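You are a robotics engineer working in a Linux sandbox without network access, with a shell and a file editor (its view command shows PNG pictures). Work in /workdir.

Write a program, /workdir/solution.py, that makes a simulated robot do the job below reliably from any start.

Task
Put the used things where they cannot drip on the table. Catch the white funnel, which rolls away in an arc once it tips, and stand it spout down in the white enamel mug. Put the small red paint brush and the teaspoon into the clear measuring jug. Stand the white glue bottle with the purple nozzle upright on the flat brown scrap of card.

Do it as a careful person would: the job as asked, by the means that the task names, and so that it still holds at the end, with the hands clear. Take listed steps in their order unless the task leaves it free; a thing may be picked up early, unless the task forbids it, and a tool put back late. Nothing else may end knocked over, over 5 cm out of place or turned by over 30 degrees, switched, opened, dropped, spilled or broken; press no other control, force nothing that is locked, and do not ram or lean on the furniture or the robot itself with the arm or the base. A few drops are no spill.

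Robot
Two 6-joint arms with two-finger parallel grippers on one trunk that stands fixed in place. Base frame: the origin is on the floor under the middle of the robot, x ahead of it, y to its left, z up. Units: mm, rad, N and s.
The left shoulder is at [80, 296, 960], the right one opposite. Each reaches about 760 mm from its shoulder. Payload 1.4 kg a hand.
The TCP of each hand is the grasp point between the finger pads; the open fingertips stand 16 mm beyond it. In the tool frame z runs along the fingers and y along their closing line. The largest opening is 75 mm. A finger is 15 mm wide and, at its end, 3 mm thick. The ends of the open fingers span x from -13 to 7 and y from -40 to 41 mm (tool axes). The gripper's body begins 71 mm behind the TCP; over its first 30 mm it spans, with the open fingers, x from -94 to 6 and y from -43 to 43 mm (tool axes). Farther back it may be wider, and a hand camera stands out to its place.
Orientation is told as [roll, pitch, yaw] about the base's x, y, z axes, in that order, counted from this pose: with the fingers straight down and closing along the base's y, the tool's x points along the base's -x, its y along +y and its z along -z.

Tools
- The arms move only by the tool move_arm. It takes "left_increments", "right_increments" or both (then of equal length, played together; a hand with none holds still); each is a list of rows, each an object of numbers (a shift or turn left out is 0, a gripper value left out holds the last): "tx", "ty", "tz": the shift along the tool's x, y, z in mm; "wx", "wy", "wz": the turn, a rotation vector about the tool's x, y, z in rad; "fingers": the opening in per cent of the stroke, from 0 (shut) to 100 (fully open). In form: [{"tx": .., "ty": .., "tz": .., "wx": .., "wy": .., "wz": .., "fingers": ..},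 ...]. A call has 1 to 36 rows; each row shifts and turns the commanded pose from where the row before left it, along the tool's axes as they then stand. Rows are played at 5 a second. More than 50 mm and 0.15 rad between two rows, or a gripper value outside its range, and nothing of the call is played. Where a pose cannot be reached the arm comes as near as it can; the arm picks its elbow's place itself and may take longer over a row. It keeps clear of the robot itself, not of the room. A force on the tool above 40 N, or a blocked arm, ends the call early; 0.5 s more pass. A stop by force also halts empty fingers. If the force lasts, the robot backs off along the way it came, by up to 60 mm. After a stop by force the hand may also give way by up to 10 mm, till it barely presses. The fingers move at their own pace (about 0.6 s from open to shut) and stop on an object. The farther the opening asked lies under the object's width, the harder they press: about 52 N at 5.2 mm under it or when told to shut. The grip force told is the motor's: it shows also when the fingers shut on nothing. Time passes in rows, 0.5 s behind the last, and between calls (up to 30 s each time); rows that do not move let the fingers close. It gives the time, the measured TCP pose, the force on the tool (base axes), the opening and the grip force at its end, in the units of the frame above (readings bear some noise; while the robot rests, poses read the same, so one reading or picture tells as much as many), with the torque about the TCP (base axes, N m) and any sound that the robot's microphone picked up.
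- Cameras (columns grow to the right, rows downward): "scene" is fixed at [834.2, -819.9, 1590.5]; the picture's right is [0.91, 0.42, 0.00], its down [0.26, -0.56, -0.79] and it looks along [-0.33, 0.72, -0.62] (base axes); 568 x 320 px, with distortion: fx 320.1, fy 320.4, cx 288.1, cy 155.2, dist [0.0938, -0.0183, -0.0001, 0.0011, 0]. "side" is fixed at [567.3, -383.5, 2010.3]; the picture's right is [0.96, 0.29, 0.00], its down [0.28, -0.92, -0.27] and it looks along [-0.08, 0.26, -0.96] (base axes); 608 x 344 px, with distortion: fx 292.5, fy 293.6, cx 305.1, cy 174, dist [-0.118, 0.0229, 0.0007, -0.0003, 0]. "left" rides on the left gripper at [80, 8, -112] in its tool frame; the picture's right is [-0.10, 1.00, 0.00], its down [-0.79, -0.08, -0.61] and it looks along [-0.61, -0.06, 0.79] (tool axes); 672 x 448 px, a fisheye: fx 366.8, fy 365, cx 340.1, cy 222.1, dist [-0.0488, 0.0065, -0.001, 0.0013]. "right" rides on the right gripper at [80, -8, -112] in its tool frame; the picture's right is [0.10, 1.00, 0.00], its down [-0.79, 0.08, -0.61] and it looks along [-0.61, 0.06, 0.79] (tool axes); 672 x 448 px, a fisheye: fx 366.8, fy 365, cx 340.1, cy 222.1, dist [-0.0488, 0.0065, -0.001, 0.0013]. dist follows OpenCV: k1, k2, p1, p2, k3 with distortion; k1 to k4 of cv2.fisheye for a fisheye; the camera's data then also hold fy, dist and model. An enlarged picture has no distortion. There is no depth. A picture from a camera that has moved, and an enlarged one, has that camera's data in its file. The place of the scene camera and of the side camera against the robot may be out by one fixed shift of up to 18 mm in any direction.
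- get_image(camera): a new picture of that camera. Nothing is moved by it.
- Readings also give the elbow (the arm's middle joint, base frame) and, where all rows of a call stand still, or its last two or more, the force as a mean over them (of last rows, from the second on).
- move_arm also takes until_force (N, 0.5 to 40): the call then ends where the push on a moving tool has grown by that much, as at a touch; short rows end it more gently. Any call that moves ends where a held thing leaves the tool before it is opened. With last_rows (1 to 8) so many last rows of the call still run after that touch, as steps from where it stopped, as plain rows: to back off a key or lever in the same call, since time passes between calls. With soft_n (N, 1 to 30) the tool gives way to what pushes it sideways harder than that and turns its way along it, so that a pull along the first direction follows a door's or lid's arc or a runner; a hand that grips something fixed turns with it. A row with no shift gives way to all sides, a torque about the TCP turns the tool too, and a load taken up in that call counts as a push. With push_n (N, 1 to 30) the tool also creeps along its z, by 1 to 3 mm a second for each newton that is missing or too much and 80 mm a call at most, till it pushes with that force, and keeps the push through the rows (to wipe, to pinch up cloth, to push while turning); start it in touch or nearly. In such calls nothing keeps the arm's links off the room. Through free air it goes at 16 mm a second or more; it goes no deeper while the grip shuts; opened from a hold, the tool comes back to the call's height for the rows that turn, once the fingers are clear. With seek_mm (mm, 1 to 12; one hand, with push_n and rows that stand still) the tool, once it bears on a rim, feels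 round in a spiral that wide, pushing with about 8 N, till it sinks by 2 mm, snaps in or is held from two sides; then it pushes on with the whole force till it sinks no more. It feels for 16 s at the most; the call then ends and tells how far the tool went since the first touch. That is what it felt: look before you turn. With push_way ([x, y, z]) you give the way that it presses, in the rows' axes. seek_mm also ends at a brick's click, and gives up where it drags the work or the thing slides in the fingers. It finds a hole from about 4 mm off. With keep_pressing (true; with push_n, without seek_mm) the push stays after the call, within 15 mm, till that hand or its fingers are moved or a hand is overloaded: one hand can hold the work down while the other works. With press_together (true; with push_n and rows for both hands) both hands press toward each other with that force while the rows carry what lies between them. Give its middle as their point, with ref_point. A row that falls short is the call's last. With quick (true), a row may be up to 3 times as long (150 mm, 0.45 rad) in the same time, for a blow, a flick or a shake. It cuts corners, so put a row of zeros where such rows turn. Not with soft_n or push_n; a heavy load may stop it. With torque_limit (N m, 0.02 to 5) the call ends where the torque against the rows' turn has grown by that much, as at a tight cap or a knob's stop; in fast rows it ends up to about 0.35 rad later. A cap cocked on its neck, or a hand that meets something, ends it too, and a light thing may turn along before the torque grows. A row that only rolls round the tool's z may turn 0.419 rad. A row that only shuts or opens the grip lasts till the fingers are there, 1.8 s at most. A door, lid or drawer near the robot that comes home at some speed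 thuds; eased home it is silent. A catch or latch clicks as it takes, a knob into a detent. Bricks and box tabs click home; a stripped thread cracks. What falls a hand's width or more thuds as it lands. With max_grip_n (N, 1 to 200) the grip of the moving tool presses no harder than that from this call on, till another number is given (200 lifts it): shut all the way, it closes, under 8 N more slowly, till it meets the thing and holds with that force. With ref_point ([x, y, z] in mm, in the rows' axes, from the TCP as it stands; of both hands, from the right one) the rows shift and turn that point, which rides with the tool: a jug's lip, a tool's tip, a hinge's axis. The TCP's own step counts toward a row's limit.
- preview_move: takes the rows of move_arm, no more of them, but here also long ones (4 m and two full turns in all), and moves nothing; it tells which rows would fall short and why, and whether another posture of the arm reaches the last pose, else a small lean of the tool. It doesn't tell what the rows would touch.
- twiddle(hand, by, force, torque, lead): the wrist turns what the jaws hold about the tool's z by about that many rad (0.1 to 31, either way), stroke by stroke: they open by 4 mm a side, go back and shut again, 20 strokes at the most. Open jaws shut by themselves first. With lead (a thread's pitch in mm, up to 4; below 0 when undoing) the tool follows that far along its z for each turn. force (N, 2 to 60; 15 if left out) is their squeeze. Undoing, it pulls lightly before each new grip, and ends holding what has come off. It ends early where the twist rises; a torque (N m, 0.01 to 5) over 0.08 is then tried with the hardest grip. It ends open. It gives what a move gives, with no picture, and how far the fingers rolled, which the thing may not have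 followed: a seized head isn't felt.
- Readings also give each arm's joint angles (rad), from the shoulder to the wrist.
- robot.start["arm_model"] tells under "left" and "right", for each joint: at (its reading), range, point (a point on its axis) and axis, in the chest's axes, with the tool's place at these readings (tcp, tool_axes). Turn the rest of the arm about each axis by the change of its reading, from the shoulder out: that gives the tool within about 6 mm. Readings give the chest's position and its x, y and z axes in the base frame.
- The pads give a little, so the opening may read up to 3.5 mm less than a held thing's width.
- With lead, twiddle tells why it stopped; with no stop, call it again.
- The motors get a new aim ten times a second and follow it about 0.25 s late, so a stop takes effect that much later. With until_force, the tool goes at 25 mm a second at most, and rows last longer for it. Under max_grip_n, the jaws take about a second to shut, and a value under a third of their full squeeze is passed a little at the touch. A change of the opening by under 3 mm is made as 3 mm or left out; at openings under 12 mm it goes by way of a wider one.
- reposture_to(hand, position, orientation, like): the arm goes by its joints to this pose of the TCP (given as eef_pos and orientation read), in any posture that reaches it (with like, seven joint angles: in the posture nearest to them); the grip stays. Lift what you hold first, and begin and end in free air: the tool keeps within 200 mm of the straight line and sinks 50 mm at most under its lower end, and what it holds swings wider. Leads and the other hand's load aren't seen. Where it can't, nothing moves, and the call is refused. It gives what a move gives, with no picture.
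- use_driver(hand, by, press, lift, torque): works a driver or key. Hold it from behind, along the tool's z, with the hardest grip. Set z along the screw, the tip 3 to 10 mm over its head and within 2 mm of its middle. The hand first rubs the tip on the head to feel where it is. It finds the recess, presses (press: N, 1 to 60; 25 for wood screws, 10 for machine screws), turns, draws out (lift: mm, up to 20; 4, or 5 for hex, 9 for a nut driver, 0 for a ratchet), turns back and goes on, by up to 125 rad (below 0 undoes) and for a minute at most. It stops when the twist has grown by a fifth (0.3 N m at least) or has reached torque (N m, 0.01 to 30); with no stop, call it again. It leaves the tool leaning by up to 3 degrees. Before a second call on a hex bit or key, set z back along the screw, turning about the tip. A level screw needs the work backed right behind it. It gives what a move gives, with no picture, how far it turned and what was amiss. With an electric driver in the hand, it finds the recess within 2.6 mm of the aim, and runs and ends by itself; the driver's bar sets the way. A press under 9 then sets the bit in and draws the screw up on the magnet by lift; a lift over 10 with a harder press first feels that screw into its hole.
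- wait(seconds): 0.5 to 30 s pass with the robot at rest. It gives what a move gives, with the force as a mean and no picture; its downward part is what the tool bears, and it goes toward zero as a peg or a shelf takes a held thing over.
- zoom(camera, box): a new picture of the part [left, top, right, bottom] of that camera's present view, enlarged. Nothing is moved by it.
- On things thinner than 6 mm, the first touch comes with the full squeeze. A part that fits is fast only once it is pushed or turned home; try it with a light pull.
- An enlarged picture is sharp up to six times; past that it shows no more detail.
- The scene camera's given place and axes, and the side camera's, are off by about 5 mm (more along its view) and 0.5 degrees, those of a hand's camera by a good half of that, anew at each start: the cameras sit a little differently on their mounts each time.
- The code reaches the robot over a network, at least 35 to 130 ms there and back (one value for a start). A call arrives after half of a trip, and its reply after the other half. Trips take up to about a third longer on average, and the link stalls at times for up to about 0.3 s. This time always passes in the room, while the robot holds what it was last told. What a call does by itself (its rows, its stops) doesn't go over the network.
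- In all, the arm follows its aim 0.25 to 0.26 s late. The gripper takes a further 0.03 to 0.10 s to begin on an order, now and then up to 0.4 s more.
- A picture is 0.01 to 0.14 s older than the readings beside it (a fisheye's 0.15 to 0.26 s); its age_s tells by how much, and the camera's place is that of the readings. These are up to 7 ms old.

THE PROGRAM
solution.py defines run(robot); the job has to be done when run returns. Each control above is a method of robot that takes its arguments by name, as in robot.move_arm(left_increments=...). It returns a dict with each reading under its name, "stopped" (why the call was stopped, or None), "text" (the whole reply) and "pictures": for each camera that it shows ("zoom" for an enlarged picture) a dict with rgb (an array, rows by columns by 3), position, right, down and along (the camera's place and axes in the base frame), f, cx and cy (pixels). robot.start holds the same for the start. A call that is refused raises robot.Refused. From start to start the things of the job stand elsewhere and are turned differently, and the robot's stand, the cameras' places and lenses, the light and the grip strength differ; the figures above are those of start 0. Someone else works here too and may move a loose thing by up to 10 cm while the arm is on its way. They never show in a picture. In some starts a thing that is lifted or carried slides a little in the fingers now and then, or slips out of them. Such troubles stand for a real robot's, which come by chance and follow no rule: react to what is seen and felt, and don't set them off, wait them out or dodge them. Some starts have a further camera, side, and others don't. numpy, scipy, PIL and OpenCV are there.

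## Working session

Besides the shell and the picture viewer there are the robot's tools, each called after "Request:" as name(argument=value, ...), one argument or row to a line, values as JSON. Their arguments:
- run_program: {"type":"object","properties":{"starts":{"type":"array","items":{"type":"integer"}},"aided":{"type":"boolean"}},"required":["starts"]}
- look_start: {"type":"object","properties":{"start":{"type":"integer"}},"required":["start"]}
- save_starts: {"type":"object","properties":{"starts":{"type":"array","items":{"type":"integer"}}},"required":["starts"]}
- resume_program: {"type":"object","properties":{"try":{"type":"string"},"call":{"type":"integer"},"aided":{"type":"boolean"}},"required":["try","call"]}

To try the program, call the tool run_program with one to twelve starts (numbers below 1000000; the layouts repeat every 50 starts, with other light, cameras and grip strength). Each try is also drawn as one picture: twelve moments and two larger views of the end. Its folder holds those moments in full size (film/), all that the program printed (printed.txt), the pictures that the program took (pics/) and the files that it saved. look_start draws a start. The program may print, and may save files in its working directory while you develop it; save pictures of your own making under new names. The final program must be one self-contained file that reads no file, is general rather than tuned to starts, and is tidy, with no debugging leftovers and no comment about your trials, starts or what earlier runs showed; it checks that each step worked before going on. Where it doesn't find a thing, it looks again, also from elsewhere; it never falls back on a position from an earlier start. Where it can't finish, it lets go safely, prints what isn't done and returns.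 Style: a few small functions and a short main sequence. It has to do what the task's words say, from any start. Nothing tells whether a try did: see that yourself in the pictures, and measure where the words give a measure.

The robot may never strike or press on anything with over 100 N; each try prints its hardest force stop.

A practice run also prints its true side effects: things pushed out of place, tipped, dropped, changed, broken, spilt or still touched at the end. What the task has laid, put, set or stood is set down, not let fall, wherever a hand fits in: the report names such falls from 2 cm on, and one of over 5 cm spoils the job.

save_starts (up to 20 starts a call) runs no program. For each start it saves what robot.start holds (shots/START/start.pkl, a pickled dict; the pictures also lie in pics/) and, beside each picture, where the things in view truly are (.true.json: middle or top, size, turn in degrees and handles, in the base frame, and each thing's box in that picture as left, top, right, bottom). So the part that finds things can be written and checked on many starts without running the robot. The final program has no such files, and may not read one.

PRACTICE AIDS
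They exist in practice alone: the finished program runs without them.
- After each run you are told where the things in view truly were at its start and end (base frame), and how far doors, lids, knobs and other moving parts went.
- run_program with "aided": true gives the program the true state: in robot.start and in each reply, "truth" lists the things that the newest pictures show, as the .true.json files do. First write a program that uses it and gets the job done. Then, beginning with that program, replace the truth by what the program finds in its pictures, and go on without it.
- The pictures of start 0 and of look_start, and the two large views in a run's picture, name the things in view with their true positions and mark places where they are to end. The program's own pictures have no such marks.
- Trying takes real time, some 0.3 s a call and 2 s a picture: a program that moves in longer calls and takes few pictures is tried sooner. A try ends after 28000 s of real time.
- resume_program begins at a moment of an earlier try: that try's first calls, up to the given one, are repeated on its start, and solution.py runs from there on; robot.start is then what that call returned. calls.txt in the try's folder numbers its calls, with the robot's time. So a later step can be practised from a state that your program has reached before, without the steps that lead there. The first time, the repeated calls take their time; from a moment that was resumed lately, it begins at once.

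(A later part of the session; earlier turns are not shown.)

```bash
cd /workdir; cat src/d_motion.py src/e_cell.py
```

```text
# ---------------------------------------------------------------- moving

ROBOT_BODY = np.vstack([lattice((0, 150), (-220, 220), (900, 900), 20), lattice((-30, 50), (-40, 40), (900, 1700), 25)])


def between(a, b, share):
    """Poses on the straight way from a to b."""
    return a @ from_six(np.multiply.outer(share, to_six(inv(a) @ b)))


class Arm:
    """One arm with its calibration, its commanded pose and what it holds."""

    def __init__(self, robot, hand):
        self.robot, self.hand, self.reply = robot, hand, robot.start
        self.command = read_pose(robot.start, hand)
        self.offset, self.trim = np.zeros(6), shift()
        self.mount = self.given_mount = inv(self.command) @ picture_pose(robot.start["pictures"][hand])
        self.thing = self.hold = self.grip = None  # the held thing, the tool's pose in its frame, the kind of grip

    def read_joints(self):
        return inverse(self.hand, read_pose(self.reply, self.hand))

    def joints(self):
        return self.read_joints() + self.offset

    def aimed_joints(self):
        return inverse(self.hand, self.command) + self.offset

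    def pose(self):
        return self.trim @ forward(self.hand, self.joints())

    def width(self):
        return self.reply[self.hand + "_grip_width"]

    def balls(self, q=None, opening=None):
        return arm_balls(self.hand, self.joints() if q is None else q, self.width() if opening is None else opening)

    def send(self, rows):
        self.reply = self.robot.move_arm(**{self.hand + "_increments": rows})
        stopped = self.reply["stopped"] or next((key for key in self.reply if "out of reach" in key), None)
        if stopped:
            self.command = read_pose(self.reply, self.hand)
            raise Trouble(f"the {self.hand} arm stopped: {stopped}")

    def play(self, way, speed):
        """Follow way(share), which gives joint angles, with a soft start and end."""
        for count in range(3, 400):
            share = np.linspace(0, 1, count + 1)
            poses = forward(self.hand, way(share ** 2 * (3 - 2 * share)) - self.offset)
            poses[0] = self.command
            steps = to_six(inv(poses[:-1]) @ poses[1:])
            if norm(steps[1:, :3]).max() < speed / 5 and norm(steps[1:, 3:]).max() < min(0.13, speed / 1400):
                break
        rows = [dict(zip(("tx", "ty", "tz", "wx", "wy", "wz"), step.tolist())) for step in steps]
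        for first in range(0, count, 36):
            self.command = poses[min(first + 36, count)]
            self.send(rows[first:first + 36])

    def swing(self, goal, speed=200):
        """Move by the joints, keeping up what the command leads by to bear a load."""
        start, self.trim = self.aimed_joints(), shift()
        goal = np.clip(goal + (start - self.joints()) * (self.thing == "bottle"), JOINT_LOW, JOINT_HIGH)
        self.play(lambda share: start + np.outer(share, goal - start), speed)

    def slide(self, aim, speed=60):
        """Move the commanded pose on a straight line, to that of these joint angles."""
        start, goal = forward(self.hand, np.array([self.aimed_joints(), aim]))
        self.play(lambda share: np.clip(inverse(self.hand, between(start, goal, share)), JOINT_LOW, JOINT_HIGH), speed)

    def solve(self, pose):
        return inverse(self.hand, inv(self.trim) @ pose)

    def nudge(self, goal, speed):
        """Slide by what is missing to a pose, so that the command keeps its lead against friction and load."""
        self.slide(self.aimed_joints() + self.solve(goal) - self.joints(), speed)

    def reach(self, goal, speed=60, within=6, nudges=1):
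        """Go to a pose in short stages and take out the error that is left. If something blocks the way, go back."""
        start, stages = self.aimed_joints(), int(gap(self.pose(), goal) / 55) + 1
        for pose in between(self.pose(), goal, np.minimum(np.arange(1, stages + nudges + 1) / stages, 1)):
            self.nudge(pose, speed)
            if gap(self.pose(), goal) < within:
                return
            if norm((self.command - read_pose(self.reply, self.hand))[:3, 3]) > 32 + 45 * (self.thing == "bottle"):
                self.slide(start)
                raise Trouble(f"something is in the way of the {self.hand} arm")

    def fingers(self, opening):
        self.send([{"fingers": float(np.clip(opening / 0.75, 0, 100))}])

    def holding(self):
        return self.thing is not None and self.width() > 0.7


class Space:
    """Free space for one arm among a cloud of obstacle points."""

    def __init__(self, arm, cloud):
        self.arm, self.tree = arm, cKDTree(np.vstack([cloud, ROBOT_BODY]), 32)
        self.load = apply(inv(arm.hold), SPARSE[arm.thing]) if arm.thing else np.zeros((0, 3))

    def gaps(self, centres, radii, limit=45):
        return np.minimum(self.tree.query(centres, distance_upper_bound=limit + np.max(radii))[0] - radii, limit)

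    def hand_room(self, q, opening=None, touching=0, limit=45):
        """Least gap of the arm from obstacles and table; so many of its first balls may touch the table."""
        centres, radii = self.arm.balls(q, opening)
        centres, radii = centres[..., :-2, :], radii[:-2]
        gaps = [self.gaps(centres[..., part, :], radii[part], limit).min(-1) for part in (radii < 12, radii >= 12)]
        return np.min(gaps + [(centres[..., 2] - TABLE - radii)[..., touching:].min(-1)], 0)

    def room(self, q):
        """Least gap of the arm and of what it holds."""
        load = apply(forward(self.arm.hand, q), self.load)
        return np.minimum(self.hand_room(q), np.minimum(self.gaps(load, 2), load[..., 2] - TABLE).min(-1, initial=99))

    def route(self, goal):
        """Joint waypoints from where the arm is to goal; only near these two may the way be tight."""
        start = self.arm.joints()
        ends = np.array([start, goal])
        tight = self.room(ends) - 4

        def clear(a, b):
            q = np.linspace(a, b, int(abs(b - a).max() / 0.035) + 3)
            least = np.minimum(need, (tight + need * norm(q[:, None] - ends)).min(1))
            return (self.room(q[2::4]) >= least[2::4]).all() and (self.room(q) >= least).all()

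        for need, spread in ((35, 0.25), (25, 0.45), (12, 0.6)):
            if clear(start, goal):
                return [goal]
            vias = start + RNG.uniform(-0.1, 1.1, (300, 1)) * (goal - start) + RNG.normal(size=(300, 6)) * spread
            vias = vias[(joint_room(vias) > 0.05) & (self.room(vias) > need + 5)]
            firsts, lasts = [], []
            for via in vias[np.argsort(norm(vias - start) + norm(vias - goal))[:60]]:
                out, home = clear(start, via), clear(goal, via)
                if out and home:
                    return [via, goal]
                firsts, lasts = firsts + [via] * int(out), lasts + [via] * int(home)
            for a, b in product(firsts[:8], lasts[:8]):
                if clear(a, b):
                    return [a, b, goal]
        raise Trouble(f"no clear way for the {self.arm.hand} arm")


# ---------------------------------------------------------------- the work cell

PARKED = np.array([-0.25, -0.75, 1.85, 1.2, 0, 0])  # joint angles of the right arm; the left mirrors them
SURVEY = np.array([[0.67, 0.15, 1.27, 1.41, -0.45, -1.88], [-0.24, 0.49, 0.72, 1.4, 0.34, -1.83],
                   [0.37, 0.1, 1.1, 1.44, -0.12, 0.38], [-0.19, 0.21, 1.33, 0.93, 0.41, 1.87],
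                   [-0.56, 0.52, 0.93, 1.09, 0.67, 1.85]])
UNSEEN = np.vstack([lattice((330, 660), (-700, 700), (1055, 1055), 20), lattice((660, 660), (-700, 700), (1055, 1260), 20)])
WORK_AREA = lattice((340, 800), (-620, 560), (TABLE, TABLE + 140), 35)
NEARBY = 135  # how far around its last place a thing is looked for at first
HOME = {"funnel": "mug", "brush": "jug", "spoon": "jug", "bottle": "card"}


def mirrored(hand, q):
    return q * np.where([True, False, False, False, True, True], -SIDE[hand], 1)


def charted(views):
    return [view for view in views if view.charted]


class Cell:
    """The arms, the cameras and what is known about the things on the table."""

    def __init__(self, robot):
        self.robot = robot
        self.arms = {hand: Arm(robot, hand) for hand in SIDE}
        self.fixed = {name: picture_pose(robot.start["pictures"][name])
                      for name in ("side", "scene") if name in robot.start["pictures"]}
        self.chart, self.built, self.fixtures = None, None, UNSEEN
        self.things, self.done, self.laid = {}, set(), dict.fromkeys(HOME, 0)

    def other(self, arm):
        return self.arms["left" if arm.hand == "right" else "right"]

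    def holder(self, name):
        return next((arm for arm in self.arms.values() if arm.thing == name), None)

    def where(self, name):
        arm = self.holder(name)
        return arm.pose() @ inv(arm.hold) if arm else self.things[name]

    def cloud(self, arm, carried=None):
        """Obstacle points for an arm: as things are, or as they will be once it carries a thing alone."""
        other = self.other(arm)
        centres, radii = other.balls(mirrored(other.hand, PARKED) if carried else None)
        skin = (centres[:, None] + radii[:, None, None] * BALL).reshape(-1, 3)
        things = np.vstack([self.fixtures] + [apply(self.where(name), SHAPES[name])
                                              for name in self.things if name not in (carried, arm.thing, "card")])
        floors = [norm(things - self.things[name][:3, 3]) < 50 for name in ("mug", "jug") if name in self.things]
        return np.vstack([things[~(np.any(floors, 0) & (things[:, 2] < TABLE + 8) & (carried is not None))], skin])

    def travel(self, arm, goal):
        for q in Space(arm, self.cloud(arm)).route(goal):
            arm.swing(q)

    def park(self, arm):
        if abs(arm.joints() - mirrored(arm.hand, PARKED)).max() > 0.2:
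            self.travel(arm, mirrored(arm.hand, PARKED))

    def masked(self, view):
        for arm in self.arms.values():
            centres, radii = arm.balls()
            if view.camera == arm.hand:
                own = hand_balls(arm.width())
                own = own[own[:, 2] > -100]
                view.hide(apply(view.pose @ inv(arm.mount), own[:, :3]), own[:, 3] + 2.5)
            else:
                view.hide(centres, radii + 7)
        return view

    def hand_view(self, arm):
        """A new view from a hand. If it fits the chart, it trims the arm's pose."""
        arm.reply = self.robot.wait(seconds=0.5)
        plain = forward(arm.hand, arm.joints()) @ arm.mount
        view = View(self.robot.get_image(camera=arm.hand)["pictures"][arm.hand], arm.hand, plain)
        view.joints = arm.read_joints()
        self.masked(view)
        view.charted = self.chart is not None and register([view], self.chart, (5, 0.015), 600)
        if view.charted:
            arm.trim = view.pose @ inv(plain)
        view.pose = arm.trim @ plain
        return view

    def fixed_views(self, points):
        """Enlarged pictures from the fixed cameras that together show the points."""
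        views = []
        for name, pose in self.fixed.items():
            picture = self.robot.start["pictures"][name]
            full, local = np.array(picture["rgb"].shape[1::-1]), apply(inv(pose), points)
            pixels = cv2.projectPoints(local, np.zeros(3), np.zeros(3), lens_matrix(picture),
                                       np.array(picture.get("dist", np.zeros(5)), float))[0][:, 0]
            pixels = pixels[((pixels > 0) & (pixels < full)).all(1) & (norm(local[:, :2]) < 1.4 * local[:, 2])]
            if not len(pixels):
                continue
            size = full / np.clip(np.median(norm(local)) / picture["f"] / 1.15, 1.5, 5)
            low, span = pixels.min(0), np.ptp(pixels, axis=0) + 1
            counts = np.ceil(span / size / 0.97)
            for tile in np.unique((pixels - low) // (span / counts), axis=0):
                corner = np.clip(low + (tile + 0.5) * span / counts - size / 2, 0, full - size)
                zoom = self.robot.zoom(camera=name, box=np.r_[corner, corner + size].tolist())["pictures"]["zoom"]
                views.append(self.masked(View(zoom, name, pose)))
        return views

    def look(self, points=WORK_AREA):
        return [self.hand_view(arm) for arm in self.arms.values()] + self.fixed_views(points)

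    def raise_arms(self):
        for arm in self.arms.values():
            pose = arm.pose()
            arm.slide(arm.solve(shift(z=max(1015 - pose[2, 3], 0)) @ pose), 150)
            arm.swing(np.r_[arm.joints()[0], PARKED[1:]])
            arm.swing(mirrored(arm.hand, PARKED))

    def tour(self):
        """Hand views from all over the table."""
        views = []
        for arm in self.arms.values():
            for q in SURVEY:
                self.travel(arm, mirrored(arm.hand, q))
                views.append(self.hand_view(arm))
            self.park(arm)
        return views

    def calibrate(self, fixed, views):
        """Bring all cameras and both arms into agreement on the wood grain, as one fixed camera sees it."""
        main, *others = self.fixed
        for doubt, tries in (((10, 0.05), 4000), ((3, 0.008), 200), (None, 0)):
            self.chart = grain_map([view for view in fixed if view.camera == main])[0]
            if not tries:
                break
            sightings = [view for view in views if register([view], self.chart, doubt, tries)]
            if any(sum(view.camera == hand for view in sightings) < 2 for hand in SIDE):
                raise Trouble("the hand cameras could not be calibrated")
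            self.fixed[main] = calibrate(self.arms, sightings, self.fixed[main], (doubt[0], 0.008 if tries > 200 else 0.002))
            for view in fixed + views:
                arm = self.arms.get(view.camera)
                view.pose = forward(arm.hand, view.joints + arm.offset) @ arm.mount if arm else self.fixed[view.camera]
        for view in views:
            view.charted = register([view], self.chart, (3, 0.008), 200)
        for name in others:
            tiles = [view for view in fixed if view.camera == name]
            if tiles and register(tiles, self.chart, (8, 0.01), 600):
                self.fixed[name] = tiles[0].pose

    def survey(self):
        """Views of the table from all sides. The first ones calibrate and show what is built up on it."""
        fixed, views = self.fixed_views(WORK_AREA), self.tour()
        if self.built is None:
            self.calibrate(fixed, views)
            self.built = built_up(fixed + views)
            rows, columns = np.nonzero((self.built > cv2.erode(self.built.astype(np.uint8), disc(15)))[::6, ::6])
            self.fixtures = np.vstack([cells_to_points(6 * rows, 6 * columns, TABLE + z) for z in range(0, 370, 10)])
        return fixed + views

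    def loose(self):
        """The things that are still to be moved or to take something up."""
        return [name for name in PARTS if any(name in job for job in HOME.items() if job[0] not in self.done)]

    def free_cells(self, name, centre, radius):
        """Where on the table, within a circle, the middle of a thing could be."""
        taken = self.built.astype(np.uint8)
        for other in set(self.things) - {name, "card"}:
            points = apply(self.where(other), SHAPES[other])
            cells = (points[points[:, 2] < TABLE + 40, 1::-1] - [AREA[2], AREA[0]]) / CELL
            if len(cells):
                cv2.fillConvexPoly(taken, cv2.convexHull(cells.astype(np.int32)), 1)
        taken[:20] = taken[-40:] = taken[:, :40] = taken[:, -20:] = 1
        near = norm((cells_to_points(*np.indices(taken.shape), 0) - centre)[..., :2]) < radius
        return near & (cv2.dilate(taken, disc(17)) == 0)

    def locate(self, name, views, radius=NEARBY):
        """Whether a thing is seen on the table: where it was, else around there. What stands in it moves along."""
        old, views = self.things.get(name), charted(views)
        if old is None:
            found = search(name, views, self.free_cells(name, 0, FAR))
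        else:
            found = fit_resting(name, old, views)
            if found.match < SURE:
                other = search(name, views, self.free_cells(name, middle(name, old), radius))
                found = other if other.match > max(found.match, SEEN) + 0.07 else found
            if upright(found.pose) and name != "bottle" and gap(found.pose, old) > 8:
                found = settle(name, found.pose, views)
        if found.match > SEEN:
            self.things[name] = found.pose
            for content in self.done:
                if HOME[content] == name:
                    self.things[content] = found.pose @ inv(old) @ self.things[content]
        return found.match > SEEN
```

```bash
cd /workdir; cat src/g_plans.py
```

```text
# ---------------------------------------------------------------- grips, goals and plans

BACK = shift(z=-55)  # from a grip to where the approach begins and the retreat ends
LIFT = shift(-12, 0, 50)
FINGER_BALLS = 24
ANY = (-np.pi, np.pi)

# hold: the tool's pose in the thing's frame; down and above: the thing's poses in the goal's frame
Plan = namedtuple("Plan", "merit arm name grip goal hold down above")


class Family:
    """Poses with their costs, made from parameters that lie between limits."""

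    def __init__(self, make, *limits, **facts):
        self.make, (self.low, self.high) = make, np.reshape(limits, (-1, 2)).T
        self.__dict__.update(facts)

    def __call__(self, shares):
        return self.make(*(self.low + np.clip(shares, 0, 1) * (self.high - self.low)).T)


def across(height, azimuth, lean, flip):
    """A pinch across the thing's axis; at lean 0 the fingers point down that axis."""
    return shift(z=height) @ turn("z", azimuth) @ turn("y", lean) @ DOWN @ turn("z", np.pi * (flip > 0))


def by_handle(height, side, lean, flip):
    """A flat handle rolls over unless both fingertips are level."""
    askew = np.interp(abs(np.sin(side)), (0, 0.06, 0.2, 0.6), (0, 2, 35, 50))
    return across(height, side, lean, flip), askew + 3 * abs(lean - 1.5)


def by_spout(height, azimuth, lean, flip):
    return across(height, azimuth, lean, flip), 3 * abs(lean - 2.1)


def by_rim(azimuth, swing, flip):
    wall = turn("z", azimuth) @ shift(52.5, 0, 113) @ turn("y", 0.45) @ turn("x", swing)
    return wall @ DOWN @ turn("z", np.pi / 2 * np.sign(flip)), 8 * abs(swing)


def by_body(height, lean, flip):
    return across(height, 0, lean, flip), 0.1 * height - 8


def by_cap(azimuth, lean, flip):
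    return across(141, azimuth, lean, flip), 6


SPOUT = Family(by_spout, (24, 30), ANY, (1.6, 2.7), (-1, 1), opening=60, width=(7, 21))
RIM = Family(by_rim, (0.7, 5.6), (-0.6, 0.6), (-1, 1), opening=42, width=(1.5, 14))
GRIPS = {
    "funnel": [RIM, SPOUT],
    "brush": [Family(by_handle, (146, 152), (-0.4, 0.4), (0.85, 2.3), (-1, 1), opening=50, width=(15, 29))],
    "spoon": [Family(by_handle, (100, 122), (face - 0.4, face + 0.4), (0.85, 2.3), (-1, 1), opening=32, width=(4, 12))
              for face in (0, np.pi)],
    "bottle": [Family(by_body, (75, 94), (-1.6, 1.6), (-1, 1), opening=75, width=(32, 48)),
               Family(by_cap, ANY, (0.5, 1.6), (-1, 1), opening=70, width=(22, 34))],
}


def stood(x, y, z, azimuth, lean, spin):
    return shift(x, y, z) @ turn("z", azimuth) @ turn("y", lean) @ turn("z", spin)


def in_mug(azimuth, lean, spin):
    return stood(0, 0, 7, azimuth, lean, spin), 0


def in_jug(x, y, z, azimuth, lean, spin):
    return stood(x, y, z, azimuth, lean, spin), 0.4 * (z - 8) + np.maximum(z - 20, 0)


def against_far_wall(offset, z, azimuth, lean, spin):
    pose, cost = in_jug(offset * np.cos(azimuth), offset * np.sin(azimuth), z, azimuth, lean, spin)
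    return pose, cost + 3 * abs(azimuth) + 0.15 * (25 - offset) + 4 * abs(np.sin(spin))


def on_card(x, y, spin):
    return inv(RESTS["card"][0][0]) @ stood(x, y, 3, 0, 0, spin), 0.15 * abs(x) + 0.6 * abs(y)


GOALS = {
    "funnel": Family(in_mug, ANY, (0, 0.06), ANY, base="mug", rise=92, sway=0.7),
    "brush": Family(against_far_wall, (-25, 25), (8, 30), (-2, 2), (0.12, 0.45), ANY, base="jug", rise=158, sway=0.6),
    "spoon": Family(in_jug, (-36, 36), (-36, 36), (8, 36), ANY, (0, 0.6), ANY, base="jug", rise=158, sway=0.6),
    "bottle": Family(on_card, (-24, 24), (-14, 14), ANY, base="card", rise=60, sway=0.1),
}


def offered(taker):
    """The funnel in the air between the arms, its mouth toward the taker."""
    def make(x, y, z, azimuth, lean, spin):
        side = SIDE[taker.hand]
        return stood(x, side * y, z, side * azimuth, lean, spin), 8 * abs(azimuth - 2.3) + 8 * abs(lean - 1.4)
    return Family(make, (440, 520), (-70, 10), (1080, 1180), (1.9, 2.6), (1.0, 1.8), ANY, base=None, rise=0, sway=0)


def handy(name, taker):
    """On the table before the taker, with the thing's x axis crosswise if it lies, lengthwise if it stands."""
    def make(x, y, z, yaw, way, spin):
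        dx, dy, way = x - 60, y - 300 * SIDE[taker.hand], (way > 0) * (len(RESTS[name]) - 1)
        askew = abs(np.cos(yaw - np.arctan2(dy, dx) + np.pi / 2 * (name == "bottle"))) * (name != "funnel")
        rests = np.array([rest for rest, _ in RESTS[name]])
        cost = 30 * askew + 0.15 * abs(np.hypot(dx, dy) - 430) + 25 * way * (name != "spoon") + 1.5 * (z - 1)
        return on_table(x, y, yaw) @ shift(z=z) @ rests[way] @ turn("z", spin * (name == "funnel")), cost
    return Family(make, (430, 560), (-450, 450), (1, 22), ANY, (-1, 1), ANY, base=None, rise=50, sway=0)


def frame(cell, goal):
    """The frame in which a goal is given; how a round vessel is turned doesn't count."""
    pose = cell.things[goal.base] if goal.base else shift()
    return shift(*pose[:3, 3]) if upright(pose) else pose


def above_table(tool):
    """Draw tool poses back till the fingertips are no lower than the table."""
    tips = apply(tool, vec([7, 7, -8, -8], [6, -6, 6, -6], 16))[..., 2].min(-1)
    return tool @ shift(z=-np.minimum(np.maximum(TABLE - tips, 0) / np.maximum(-tool[..., 2, 2], 0.3), 16))


def raised(arm, thing, rise, sway):
    """A thing's poses lifted, and leant about its origin toward the arm."""
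    x, y, z = thing[:, :3, 3].T
    pivot = shift(x, y, z) @ turn("z", np.arctan2(y - 300 * SIDE[arm.hand], x - 60))
    return shift(z=rise) @ pivot @ turn("y", -sway) @ inv(pivot) @ thing


def within_wall(down, above):
    """Whether a long thing stays inside the jug's wall all the way down."""
    axis = apply(between(down, above, np.linspace(0, 0.8, 5)), vec(0, 0, np.arange(0, 150, 14)))
    return ((axis[..., 2] > 150) | (norm(axis[..., :2]) < 54)).all((0, 2))


def safety(grip, empty, laden, tool, hover, load=None):
    """How much room, in mm, an arm has: laden between these tool poses and hover, empty on the way straight back."""
    way = between(tool, hover, np.linspace(0, 1, 4))
    q = inverse(laden.arm.hand, np.concatenate([way, [tool, tool @ BACK]]))
    room = np.minimum(100 * joint_room(q).min(0), 16)
    for space, part, opening in ((empty, q[4:], grip.opening), (laden, q[:4], np.mean(grip.width))):
        good = room > 2
        room[good] = np.minimum(room[good], space.hand_room(part[:, good], opening, FINGER_BALLS, 14).min(0) + 2)
    if load is not None:
        good = room > 2
        room[good] = np.minimum(room[good], 1.5 * laden.gaps(apply(way[:, good], load[good]), 1, 11).min((0, 2)))
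    return room - 30 * (~good)


def plan(cell, arm, name, grip, goal):
    """The best way to take a thing, unless it is held already, and to bring it to a goal. No way has merit -inf."""
    pose, base, count = cell.where(name), frame(cell, goal), len(grip.low)
    here, there = Space(arm, cell.cloud(arm)), Space(arm, cell.cloud(arm, name))

    def weigh(x):
        (hold, cost), (down, extra) = grip(x[:, :count]), goal(x[:, count:-1])
        room, sway = np.full((2, len(x)), 16.0), np.clip(x[:, -1], 0, 1) * goal.sway
        if arm.thing:
            hold, cost = np.array([arm.hold] * len(x)), 0
        else:
            tool = above_table(pose @ hold)
            hold, room[0] = inv(pose) @ tool, safety(grip, here, there, tool, LIFT @ tool)
        above, good = raised(arm, base @ down, goal.rise, sway), room[0] > 2
        if goal.base == "jug":
            good &= within_wall(down, inv(base) @ above)
        room[1] = -200
        room[1, good] = safety(grip, there, there, (base @ down @ hold)[good], (above @ hold)[good],
                               apply(inv(hold[good]), SPARSE[name]))
        merit = (room + 5 * np.minimum(room - 5, 0)).sum(0) - cost - extra - 5 * sway
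        return merit, room.min(0), hold, down, inv(base) @ above

    x = evolve(lambda x: weigh(x)[0], RNG.uniform(size=(2500, count + len(goal.low) + 1)), 0.18, 20, 160, 16, 0.83)[0]
    merit, room, *poses = (column[0] for column in weigh(x[None]))
    return Plan(merit if room > 3 else -np.inf, arm, name, grip, goal, *poses)


def choose(cell, name, give_up=False):
    """A plan that brings a thing to its place; else one that hands it over, or lays it where it is easier to take."""
    near, holder = cell.arms["left" if cell.things[HOME[name]][1, 3] > 0 else "right"], cell.holder(name)
    ways = [(holder, holder.grip)] if holder else list(product(cell.arms.values(), GRIPS[name]))
    stages = [[(arm, grip, GOALS[name]) for arm, grip in ways],
              [(arm, grip, offered(near)) for arm, grip in ways if grip is SPOUT and arm is not near],
              [(arm, grip, handy(name, cell.other(near) if name == "funnel" else near)) for arm, grip in ways]]
    job = Plan(-np.inf, *[None] * 7)
    for options in stages[2 * give_up:]:
        job = best([job] + [plan(cell, arm, name, grip, goal) for arm, grip, goal in options])
        if job.merit > -15 * (cell.laid[name] + bool(holder)):
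            break
    if job.merit == -np.inf:
        raise Trouble(f"no way to move the {name}")
    return job
```

```bash
cd /workdir; cat src/h_skills.py; cat dev/hooks.py
```

```text
# ---------------------------------------------------------------- steps

# How far a held thing may be from where it was last seen, in tool axes: if it has kept still, and if it has slid.
STEADY, SLID = (2.5, 1.5, 2.5, 0.015, 0.025, 0.015), (7, 2, 7, 0.03, 0.15, 0.03)
PRESS = 5  # how far below the table the fingertips aim for the thin spoon
LEANS = {"funnel": [(-10, 0.3)], "brush": [(-36, 0.57), (-10, 0.42), (20, 0.22)], "spoon": [(-40, 0.72), (-5, 0.42)]}


def around(*poses):
    return np.vstack([pose[:3, 3] + 120 * BALL for pose in poses])


def own_view(arm, views):
    return next(view for view in views if view.camera == arm.hand)


def check_hold(cell, arm, views):
    """See that the thing is still held, and how it now sits between the fingers."""
    if not arm.holding():
        raise Trouble(f"the {arm.thing} is no longer held")
    own = own_view(arm, views)
    if not own.charted:
        change = displacement(arm.thing, cell.where(arm.thing), charted(views)).pose
        arm.trim, own.pose = change @ arm.trim, change @ own.pose
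    tool, views = arm.pose(), [view for view in views if view.charted or view is own]
    found = fit(arm.thing, tool @ inv(arm.hold), views, tool, STEADY)
    for pivot in (0, 0.15, -0.15, 0.4, -0.4, 0.7, -0.7):
        if found.match < SURE or not pivot:
            other = fit(arm.thing, tool @ turn("y", pivot) @ inv(arm.hold), views, tool, SLID)
            found = best([found, other._replace(match=other.match - 0.06 - 0.2 * abs(pivot))])
    if found.match > 0.25:
        arm.hold = inv(found.pose) @ tool


def sight(cell, arm, name):
    """Where a thing is that the arm is about to take. If the chart can't trim the arm, the thing does."""
    views, giver = cell.look(around(cell.where(name))), cell.other(arm)
    if giver.thing:
        check_hold(cell, giver, views)
    seen, own = giver.thing or cell.locate(name, views), own_view(arm, views)
    found = displacement(name, cell.where(name), [own])
    if not seen and found.match < SEEN:
        raise Trouble(f"the {name} is not to be seen")
    if not own.charted:
        arm.trim = inv(found.pose) @ arm.trim
    return cell.where(name)


def take(cell, job):
    """Approach the thing in two stages with a look after each, and close the fingers on it."""
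    arm, planned = job.arm, cell.where(job.name) @ job.hold
    arm.fingers(job.grip.opening)
    cell.travel(arm, inverse(arm.hand, planned @ BACK))
    arm.grip = job.grip
    for short, within in ((22, 4), (6, 2)):
        pose = sight(cell, arm, job.name)
        tool = above_table(pose @ job.hold)
        if gap(tool, planned) > 15:
            raise Trouble(f"the {job.name} has moved")
        arm.reach(tool @ shift(z=-short), 50, within, 2)
    arm.reach(shift(z=-PRESS * (job.name == "spoon")) @ tool, 30, 2)
    arm.fingers(0)
    if not job.grip.width[0] < arm.width() < job.grip.width[1]:
        raise Trouble(f"the fingers missed the {job.name}")
    hold = inv(pose) @ arm.pose()
    arm.thing, arm.hold = job.name, hold @ shift(y=(inv(hold) @ job.hold)[1, 3])


def pick_up(cell, name):
    job = choose(cell, name)
    take(cell, job)
    job.arm.reach(LIFT @ job.arm.pose())
    check_hold(cell, job.arm, cell.look(around(job.arm.pose())))


def check_way(cell, job, pose):
    """Look at the held thing and its goal. Returns the tool pose that now brings it to a pose in the goal's frame."""
    views = cell.look(around(job.arm.pose(), frame(cell, job.goal) @ job.down))
    check_hold(cell, job.arm, views)
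    if job.goal.base:
        load = apply(cell.where(job.name), SPARSE[job.name])
        for view in views:
            view.hide(load, np.full(len(load), 8.0))
        cell.locate(job.goal.base, views)
    return frame(cell, job.goal) @ pose @ job.arm.hold


def carry(cell, name, give_up=False):
    """Bring the held thing above its next goal, anew whenever the goal or the hold turns out to have changed."""
    for _ in range(4):
        job = choose(cell, name, give_up)
        planned = frame(cell, job.goal) @ job.above @ job.hold
        cell.travel(job.arm, inverse(job.arm.hand, planned))
        job.arm.reach(planned)
        if gap(check_way(cell, job, job.above), planned) < 12:
            return job
    raise Trouble(f"the {name} does not keep still")


def let_go(arm):
    """Open the fingers and draw back along them."""
    grip, arm.grip, arm.thing = arm.grip, None, None
    arm.fingers(grip.opening)
    arm.slide(arm.solve(arm.pose() @ BACK))


def set_down(cell, job):
    """Lower the thing, rest its weight and let go. Outside the deep jug there is a last look just before it lands."""
    arm, hover, tool = job.arm, job.arm.aimed_joints(), frame(cell, job.goal) @ job.down @ job.arm.hold
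    try:
        above = frame(cell, job.goal) @ job.above @ arm.hold
        arm.reach(above)
        arm.reach(between(tool, above, 20 / job.goal.rise))
        if job.goal.base != "jug":
            planned, tool = tool, check_way(cell, job, job.down)
            if gap(tool, planned) > 25:
                raise Trouble(f"the {job.name} or its goal has moved")
    except Trouble:
        arm.slide(hover)
        if job.goal.base == "jug":
            give_up(cell, job.name)
        raise
    arm.nudge(shift(z=6) @ tool, 30)
    arm.nudge(tool, 30)
    arm.slide(arm.solve(shift(z=-3) @ tool), 30)
    cell.things[job.name] = landed(job.name, frame(cell, job.goal) @ job.down)
    let_go(arm)
    cell.park(arm)


def hand_over(cell, giver):
    """The other arm takes the offered funnel by its rim."""
    job = plan(cell, cell.other(giver), giver.thing, RIM, GOALS[giver.thing])
    if job.merit == -np.inf:
        raise Trouble(f"no way to hand the {job.name} over")
    take(cell, job)
    let_go(giver)
    cell.park(giver)
    check_hold(cell, job.arm, cell.look(around(job.arm.pose())))


def in_place(cell, name, lost=False):
    """Whether a thing that has left the hand is seen in its place. If not, it is looked for on the table."""
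    home = cell.things[HOME[name]]
    views = charted(cell.survey() if lost else cell.look(around(home)))
    if name == "bottle":
        if not cell.locate(name, views):
            return False
        foot = (RESTS["card"][0][0] @ inv(home) @ cell.things[name])[:2, 3]
        return upright(cell.things[name]) and (abs(foot) < (45, 28)).all()
    poses = [home @ turn("z", azimuth) @ stood(x, 0, 5, 0, lean, 0)
             for azimuth in np.arange(12) * np.pi / 6 for x, lean in LEANS[name]]
    found = best(fit(name, pose, views, pose @ shift(z=80), (9, 9, 4, 0.12, 0.12, 0.4)) for pose in poses)
    if found.match < SURE:
        stray = search(name, views if lost else cell.look(), cell.free_cells(name, home[:3, 3], FAR if lost else 250))
        if stray.match > max(found.match, SEEN if lost else SURE):
            cell.things[name] = stray.pose
            return False
    if found.match > (0.33 if lost else 0.2):
        cell.things[name] = found.pose
        return True
    return False


def free_hands(cell):
    """Open and park the hands that hold nothing, and look for what has slipped out of them."""
    for arm in cell.arms.values():
        if arm.thing:
            arm.fingers(0)
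        if not arm.holding():
            lost = arm.thing
            cell.things.pop(lost, None)
            if arm.grip:
                let_go(arm)
            cell.park(arm)
            if lost and in_place(cell, lost, True):
                cell.done.add(lost)


def update(cell, name):
    """Find the things again: from where the arms are parked, else from all sides."""
    def enough(views, radius):
        return needed <= {thing for thing in cell.loose() if cell.locate(thing, views, radius)}

    needed = {name, HOME[name]}
    if not (needed <= set(cell.things) and enough(cell.look(), NEARBY) or enough(cell.survey(), FAR)):
        raise Trouble(f"the {name} or the {HOME[name]} is not to be seen")


def deliver(cell, name):
    """One go at a thing: to its place, into the other hand, or to where it is easier to take."""
    free_hands(cell)
    if name in cell.done:
        return
    if not cell.holder(name):
        update(cell, name)
        pick_up(cell, name)
    job = carry(cell, name)
    if not job.goal.rise:
        return hand_over(cell, job.arm)
    set_down(cell, job)
    if job.goal is not GOALS[name]:
        cell.laid[name] += 1
    elif in_place(cell, name):
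        cell.done.add(name)


def give_up(cell, name):
    """Lay a thing that can't be delivered as it is held on a free part of the table."""
    free_hands(cell)
    if cell.holder(name):
        set_down(cell, carry(cell, name, True))


def put_down(cell, name):
    """As the last resort, lower a thing straight down and let go."""
    arm = cell.holder(name)
    if arm:
        cell.things[name] = landed(name, cell.where(name))
        try:
            arm.slide(arm.solve(cell.things[name] @ arm.hold), 40)
        finally:
            let_go(arm)
    free_hands(cell)


def run(robot):
    cell = Cell(robot)
    cell.raise_arms()
    for name in HOME:
        for step in [deliver] * 10 + [give_up] * 2 + [put_down]:
            try:
                if name not in cell.done:
                    step(cell, name)
            except (Trouble, robot.Refused) as trouble:
                print(f"{name}: {trouble}")
    for name in HOME:
        if name not in cell.done:
            print(f"Not done: the {name} is not in its place.")

# ================= development hooks (not part of the final program)
import pickle as _pk, time as _tm, traceback as _tb
_LOGF=open('log.txt','w'); _N=[0]; _CELL=[None]; _TRUTH={}; _T0=_tm.time()
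_NAMES={'funnel':'funnel','mug':'enamel mug','jug':'measuring jug','bottle':'glue bottle','brush':'paint brush','spoon':'teaspoon','card':'scrap card'}
def _fmt(x):
    if isinstance(x,np.ndarray): return '['+' '.join('%.1f'%v if abs(v)<100 else '%.0f'%v for v in x.ravel())+']'
    if isinstance(x,float): return '%.2f'%x
    return str(x)
def LOG(*a):
    c=_CELL[0]; t=max(x.reply['t'] for x in c.arms.values()) if c else 0
    print('%4.0f %4.0f'%(t,_tm.time()-_T0),*map(_fmt,a),file=_LOGF,flush=True)
def _centre(name,pose):
    p=SHAPES[name]; return apply(pose,((p.min(0)+p.max(0))/2)[None])[0]
def _vs(name,pose):
    t=_TRUTH.get(_NAMES[name])
    if not t: return ''
    return 'err '+_fmt(_centre(name,pose)-np.array(t['centre']))+' true tilt %s yaw %s low %.0f'%(t['tilt'],t['yaw'],t['foot_top_z'][0]-880)
class _Robot:
    def __init__(s,r): s._r=r; s.start=r.start; s.Refused=r.Refused
    def __getattr__(s,k):
        f=getattr(s._r,k)
        def g(**kw):
            r=f(**kw); t=r.get('truth') if k in('zoom','get_image') else None
            if t: _TRUTH.update({x['name']:x for x in (t['things'] if isinstance(t,dict) else t)})
            if k=='move_arm':
                for key in r:
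                    if 'sound' in key or 'heard' in key: LOG('   SOUND',key,r[key])
            return r
        return g
def _dump(views,tag):
    c=_CELL[0]; _N[0]+=1
    vs=[{**{k:v for k,v in x.__dict__.items() if k not in('cues','rgb','clear')},'jpg':cv2.imencode('.jpg',x.rgb,[1,96,cv2.IMWRITE_JPEG_SAMPLING_FACTOR,cv2.IMWRITE_JPEG_SAMPLING_FACTOR_444])[1],'png':cv2.imencode('.png',np.clip(x.clear,0,FAR).astype(np.uint16))[1]} for x in views]
    _pk.dump(dict(tag=tag,views=vs,truth=dict(_TRUTH),things=dict(c.things),done=set(c.done),built=None if c.built is None else np.packbits(c.built),arms={h:dict(pose=a.pose(),joints=a.joints(),offset=a.offset,mount=a.mount,thing=a.thing,hold=a.hold,width=a.width()) for h,a in c.arms.items()}),open('look%03d.pkl'%_N[0],'wb'))
def _wrap(owner,key,after=None,before=None):
    f=getattr(owner,key) if isinstance(owner,type) else owner[key]
    def g(*a,**k):
        m=before(*a,**k) if before else None
        try: r=f(*a,**k)
        except Trouble as e:
            if not getattr(e,'told',0): LOG('!! TROUBLE in',key,':',e); e.told=1
            raise
        if after: after(m,r,*a,**k)
        return r
    if isinstance(owner,type): setattr(owner,key,g)
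    else: owner[key]=g
_G=globals()
_wrap(Cell,'__init__',lambda m,r,c,robot:_CELL.__setitem__(0,c))
def _a_look(m,r,c,*a):
    tag=[f.name for f in _tb.extract_stack() if f.name not in('g','_a_look','<lambda>')][-2:]
    _dump(r,tag); LOG('  look',_N[0],*tag,len(r),*[('%s %s'%(h[0],_fmt(x.pose()[:3,3]-forward(h,x.joints())[:3,3])) if v.charted else h[0]+' --') for (h,x),v in zip(c.arms.items(),r)])
_wrap(Cell,'look',_a_look,lambda *a:_TRUTH.clear())
def _a_built(m,r,c): _dump(r,['survey']); LOG('survey dumped',_N[0],len(r),'uncharted',len(r)-len(charted(r)))
_wrap(Cell,'survey',_a_built)
_LAST=[]
_wrap(_G,'fit_resting',lambda m,r,*a:_LAST.append(r))
def _b_loc(c,n,v,*a): _LAST.clear(); return c.things.get(n)
def _a_loc(old,r,c,n,v,*a):
    if not r: return LOG('   locate',n,'UNSEEN',*[float(f.match) for f in _LAST[:1]],'best %.2f'%max(f.match for f in _LAST))
    ms=[f.match for f in _LAST if f.pose is c.things[n]]; far=[f.match for f in _LAST if norm(middle(n,f.pose)-middle(n,c.things[n]))>25]
    LOG('   locate',n,float(ms[0]),'first %.2f false %.2f'%(_LAST[0].match,max(far,default=0)) if len(_LAST)>1 else '','moved %.1f'%norm(middle(n,old)-middle(n,c.things[n])) if old is not None else middle(n,c.things[n]),_vs(n,c.things[n]))
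_wrap(Cell,'locate',_a_loc,_b_loc)
_FITS=[]
_wrap(_G,'fit',lambda m,r,*a,**k:_FITS.append(r))
def _b_hold(c,a,v): _FITS.clear(); return a.hold
def _a_hold(old,r,c,a,v):
    d=to_six(inv(a.hold)@old); LOG('   hold',a.thing,'w',float(a.width()),'m',' '.join('%.2f'%f.match for f in _FITS),'change',d[:3],np.degrees(d[3:]),_vs(a.thing,c.where(a.thing)),'est tilt %.0f'%np.degrees(np.arccos(np.clip(c.where(a.thing)[2,2],-1,1))))
_wrap(_G,'check_hold',_a_hold,_b_hold)
_wrap(_G,'displacement',lambda m,r,n,p,v:(LOG('   displ',*[x.camera for x in v][:3],float(_FITS[-2].match),float(_FITS[-1].match),r.pose[:3,3]),_FITS.clear()))
def _a_plan(m,r,c,*a):
    if r.merit>-np.inf: LOG(' plan',r.name,r.arm.hand,r.grip.make.__name__,r.goal.base or r.goal.rise,float(r.merit),'tool z',(c.where(r.name)@r.hold)[:3,2],(frame(c,r.goal)@r.down@r.hold)[:3,2],'down',(frame(c,r.goal)@r.down)[:3,3],(frame(c,r.goal)@r.down)[:3,2])
_wrap(_G,'plan',_a_plan)
_wrap(Arm,'reach',lambda m,r,a,goal,*x:LOG('    reach',a.hand[0],goal[:3,3]-a.pose()[:3,3],'gap %.1f'%gap(goal,a.pose()),'bias',np.degrees(a.aimed_joints()-a.joints())))
_wrap(Arm,'fingers',lambda m,r,a,o:LOG('    fingers',a.hand[0],o,float(a.width())))
_wrap(Arm,'send'); _wrap(Space,'route',lambda m,r,*a:LOG('    route',len(r)))
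for _k in ('take','pick_up','give_up','put_down','carry','set_down','hand_over','let_go','deliver','choose'):
    _wrap(_G,_k,None,lambda *a,_k=_k:LOG(_k.upper(),*[x for x in a if isinstance(x,str)],*[(x.arm.hand,x.grip.make.__name__,x.goal.base) for x in a if isinstance(x,Plan)]))
def _a_in(m,r,c,n,*x): LOG('IN_PLACE',n,r,'unknown') if n not in c.things else LOG('IN_PLACE',n,r,'best %.2f'%max([f.match for f in _FITS if f.pose is c.things[n]] or [0]),_vs(n,c.things[n]),'est tilt %.0f'%np.degrees(np.arccos(np.clip(c.things[n][2,2],-1,1))))
_wrap(_G,'in_place',_a_in,lambda *a:_FITS.clear())
_run=run
def run(robot):
    try: _run(_Robot(robot))
    except BaseException: LOG(_tb.format_exc()); raise
    LOG('END')
```

```bash
cd /workdir/dev; cat t_plan.py t_q.py lib.py ed.py; ls ../ ; ls ../tries 2>/dev/null | tail -30
```

```text
from lib import *
def put(a,q,w=75):
    T=forward(a.hand,q); a.command=T; a.reply=dict(a.reply); a.reply[a.hand+'_eef_pos']=T[:3,3]; a.reply[a.hand+'_orientation']=Rotation.from_matrix((T@DOWN)[:3,:3]).as_euler('xyz'); a.reply[a.hand+'_grip_width']=w
def fake(s):
    r=types.SimpleNamespace(start=pickle.load(open(f'/workdir/shots/{s}/start.pkl','rb')))
    cell=Cell(r); cell.fixtures=np.zeros((0,3))
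    for n in NAMES: cell.things[n]=true_pose(s,n)@RESTS[n][0][0]
    for a in cell.arms.values(): put(a,mirrored(a.hand,PARKED))
    return cell
def play(cell,name):
    o=[]
    for k in range(5):
        try: j=choose(cell,name)
        except Trouble: return o+['FAIL']
        a=j.arm; H=j.hold; side=np.arctan2(-H[1,2],-H[0,2])
        o.append('%s%s>%s %.0f'%(a.hand[0],j.grip.make.__name__[3:6],j.goal.base or ('tab' if j.goal.rise else 'air'),j.merit)+(' s%.2f h%.0f'%(side,H[2,3]) if name in('spoon','brush') else '')+(' z%.0f'%j.down[2,3] if j.goal.base=='jug' else ''))
        D=frame(cell,j.goal)@j.down
        if not j.goal.rise:
            a.thing,a.hold,a.grip=name,H,j.grip; put(a,inverse(a.hand,D@H),16); p=plan(cell,cell.other(a),name,RIM,GOALS[name]); o.append('rim %.0f'%p.merit)
            a.thing=a.grip=None; put(a,mirrored(a.hand,PARKED))
            if p.merit==-np.inf: return o+['FAIL']
            j=p; D=frame(cell,j.goal)@j.down
        cell.things[name]=D
        if j.goal is GOALS[name]:
            if name=='brush':
                z=D[:3,2]; az=np.arctan2(z[1],z[0]); off=(j.down[:2,3]@[np.cos(az),np.sin(az)]); cell.things[name]=shift(*D[:2,3],885)@stood(0,0,0,az,np.arctan2(51-off,140),0); o.append('az%.1f o%.0f'%(az,off))
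            cell.done.add(name); return o
        cell.laid[name]+=1
    return o+['FAIL']
if __name__=='__main__':
  names=sys.argv[3].split(',') if len(sys.argv)>3 else list(HOME); move=len(sys.argv)>4
  for s in range(int(sys.argv[1]),int(sys.argv[2])):
    cell=fake(s); o=[]; rng=np.random.default_rng(s)
    for n in HOME:
        if n in names:
            if move:
                for _ in range(50):
                    a=rng.uniform(0,6.3); P=shift(80*np.cos(a),80*np.sin(a))@cell.things[n]
                    if min(cKDTree(apply(cell.things[m],SHAPES[m])[:,:2]).query(apply(P,SHAPES[n])[:,:2])[0].min() for m in NAMES if m!=n)>15: cell.things[n]=P; break
            o.append(n[:3]+': '+' '.join(play(cell,n)))
        elif n=='funnel': cell.things[n]=cell.things['mug']@shift(z=5)
    print(s,' | '.join(o),flush=True)
from looks import *
import re
for run,ns,h in (('019_start17',(38,39,40,41),'left'),('017_start29',(47,48),'right')):
    for n in ns:
        d=pickle.load(open('/workdir/runs/%s/look%03d.pkl'%(run,n),'rb')); a=d['arms'][h]; print(run,n,a['joints'],'read bend %.2f'%(a['joints'][2]-a['offset'][2]-CRANK),a['pose'][:3,3])
for run in sorted(glob.glob('/workdir/runs/01[89]*')):
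    o=[]
    for f in sorted(glob.glob(run+'/look*.pkl')):
        d=pickle.load(open(f,'rb'))
        for h,a in d['arms'].items():
            b=a['joints'][2]-a['offset'][2]-CRANK
            if b<0.55: o.append('%s%s:%.2f'%(f[-6:-4],(a['thing'] or '-')[:2],b))
    print(run[-10:],*o)
import pickle, json, glob, time, sys, types, os
def build(extra=()):
    src=''.join(open(f).read() for f in sorted(glob.glob('/workdir/src/*.py')))
    m=types.ModuleType('sol'); m.__file__='/tmp/sol_build.py'; open('/tmp/sol_build.py','w').write(src)
    exec(compile(src,'/tmp/sol_build.py','exec'),m.__dict__); sys.modules['sol']=m
    return m
S=build()
globals().update({k:v for k,v in S.__dict__.items() if not k.startswith('__')})
STARTS=[0,2,4,9,11,12,24,25,30,33,38,44]
def mk(d):
    v=object.__new__(S.View); v.__dict__.update(d); v.cues={}
    if 'open' in d: v.clear=v.__dict__.pop('open')*np.float32(3000)
    return v
def load(s,drop_side=False,run=None):
    p=sorted(glob.glob(f'/workdir/runs/{run or "*"}_start{s}/log.pkl'))[-1]
    L=pickle.load(open(p,'rb'))
    r=types.SimpleNamespace(start=L['start'])
    if drop_side: r.start['pictures'].pop('side',None)
    cell=S.Cell(r)
    f=[mk(d) for d in L['fixed'] if d['camera'] in cell.fixed]; v=[mk(d) for d in L['views']]
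    return cell,f,v
def truth(s):
    out={}
    for p in glob.glob(f'/workdir/shots/{s%50}/pics/*.true.json'):
        for t in json.load(open(p))['things']: out[t['name']]=t
    return out
OFF={'funnel':10,'enamel mug':16,'measuring jug':14.5}
NAMES={'funnel':'funnel','mug':'enamel mug','jug':'measuring jug','bottle':'glue bottle','brush':'paint brush','spoon':'teaspoon','card':'scrap card'}
def true_pose(s,name):
    t=truth(s)[NAMES[name]]; y=np.radians(t['yaw']); o=OFF.get(t['name'],0)
    return S.on_table(t['centre'][0]-o*np.cos(y),t['centre'][1]-o*np.sin(y),y)
def save(path,img):
    cv2.imwrite(path,np.clip(img,0,255).astype(np.uint8)[...,::-1] if img.ndim==3 else np.clip(img,0,255).astype(np.uint8))
def sheet(imgs,cols,w=None):
    if w: imgs=[cv2.resize(i,(w,int(i.shape[0]*w/i.shape[1])),interpolation=cv2.INTER_AREA) for i in imgs]
    imgs=[np.dstack([i]*3) if i.ndim==2 else i for i in imgs]
    H=max(i.shape[0] for i in imgs); W=max(i.shape[1] for i in imgs); rows=(len(imgs)+cols-1)//cols
    out=np.zeros((rows*H,cols*W,3),np.uint8)
    for k,i in enumerate(imgs): out[k//cols*H:k//cols*H+i.shape[0],k%cols*W:k%cols*W+i.shape[1]]=np.clip(i,0,255)
    return out
np.set_printoptions(precision=2,suppress=True,linewidth=200)
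def cached(s): return [mk(d) for d in pickle.load(open(f'/tmp/cache/{s}.pkl','rb'))]

def draw(view,name,pose,col=(0,255,0),scale=1,crop=None):
    """crop round the thing with the outline marks"""
    p,d=view.project(apply(pose,SHAPES[name])); lo,hi=p.min(0),p.max(0); c=(lo+hi)/2; r=max((hi-lo).max()*0.62,20)
    k=(crop or 300)/(2*r); M=np.array([[k,0,-k*(c[0]-r)],[0,k,-k*(c[1]-r)]])
    im=cv2.warpAffine((view.rgb*(0.6+0.4*(view.clear>2900)[...,None])).astype(np.uint8),M,(crop or 300,)*2,flags=cv2.INTER_CUBIC)
    own=outline(name,pose,view,MARKS[name])
    for q in view.project(own[:,:3])[0]: cv2.circle(im,tuple(map(int,np.round(M@[*q,1]))),1,col,-1)
    return im,len(own)
def sub(path, old, new):
    path='/workdir/'+{'A':'src/a_base.py','B':'src/b_views.py','C':'src/c_shapes.py','S':'src/c_sight.py','D':'src/d_motion.py','E':'src/e_cell.py','G':'src/g_plans.py','H':'src/h_skills.py','K':'dev/hooks.py'}[path]
    s=open(path).read(); assert s.count(old)==1,(path,old,s.count(old)); open(path,'w').write(s.replace(old,new))
build.sh
dev
pics
runs
shots
solution.py
src
start0
```

```bash
cd /workdir/dev; export OMP_NUM_THREADS=1; cp -r ../src /tmp/src_019; python t_q.py; ls ../runs | tail -30; du -sh ../runs; df -h /workdir | tail -1
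```

```text
019_start17 38 [-0.24 -0.48  2.41 -0.11  0.86 -0.18] read bend 2.17 [ 407.18  337.16 1069.45]
019_start17 39 [-0.42  0.99  0.53  0.22  0.63 -0.11] read bend 0.30 [ 723.41  108.37 1097.31]
019_start17 40 [-0.42  1.02  0.51  0.23  0.62 -0.11] read bend 0.27 [ 725.95  106.53 1085.66]
019_start17 41 [-0.42  1.02  0.52  0.25  0.62 -0.11] read bend 0.29 [ 724.6   106.9  1073.46]
017_start29 47 [ 0.98  0.64  1.62 -0.72 -0.13 -0.  ] read bend 1.38 [ 449.45  211.   1019.45]
017_start29 48 [-0.29  1.12  0.57 -0.16 -0.02 -0.  ] read bend 0.32 [ 778.08 -516.9  1073.76]
018_start1 16br:0.48 48bo:0.35 49bo:0.50
18_start10 09fu:0.54 18br:0.37 38bo:0.30 39bo:0.31
18_start15 17br:0.44 23sp:0.34 30bo:0.31 31bo:0.29
18_start24 09fu:0.51 41bo:0.42 42bo:0.50
18_start29 16br:0.26 21-:0.50 22-:0.46 23sp:0.29 30sp:0.31 37bo:0.42
018_start3 16br:0.31
18_start42 22br:0.35 41bo:0.34 42bo:0.51
018_start8
019_start1 21br:0.29 24-:0.34 25-:0.48 26sp:0.35 33sp:0.34 41-:0.45 42-:0.55 44-:0.53 46bo:0.54 53bo:0.28 54bo:0.19
19_start13 17br:0.28 29sp:0.34 36bo:0.31 37bo:0.39
19_start17 17-:0.45 18-:0.43 19br:0.29 32sp:0.30 39bo:0.30 40bo:0.27 41bo:0.29 42bo:0.32
19_start22 09fu:0.22 20br:0.33 33sp:0.37 40bo:0.35 41bo:0.43
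19_start26
19_start27 19-:0.54 31sp:0.44 38bo:0.37 39bo:0.51
19_start31
19_start36
19_start41 04fu:0.17 09fu:0.29 16br:0.38 21sp:0.46 32sp:0.30 39bo:0.44
19_start45 09fu:0.46 16br:0.29 25sp:0.28
19_start49
019_start7
016_start0
016_start23
016_start39
016_start44
017_start10
017_start20
017_start23
017_start24
017_start29
017_start42
018_start1
018_start10
018_start15
018_start24
018_start29
018_start3
018_start42
018_start8
019_start1
019_start13
019_start17
019_start22
019_start26
019_start27
019_start31
019_start36
019_start41
019_start45
019_start49
019_start7
6.8G	../runs
/dev/vda        252G  9.4G   72G  12% /
```

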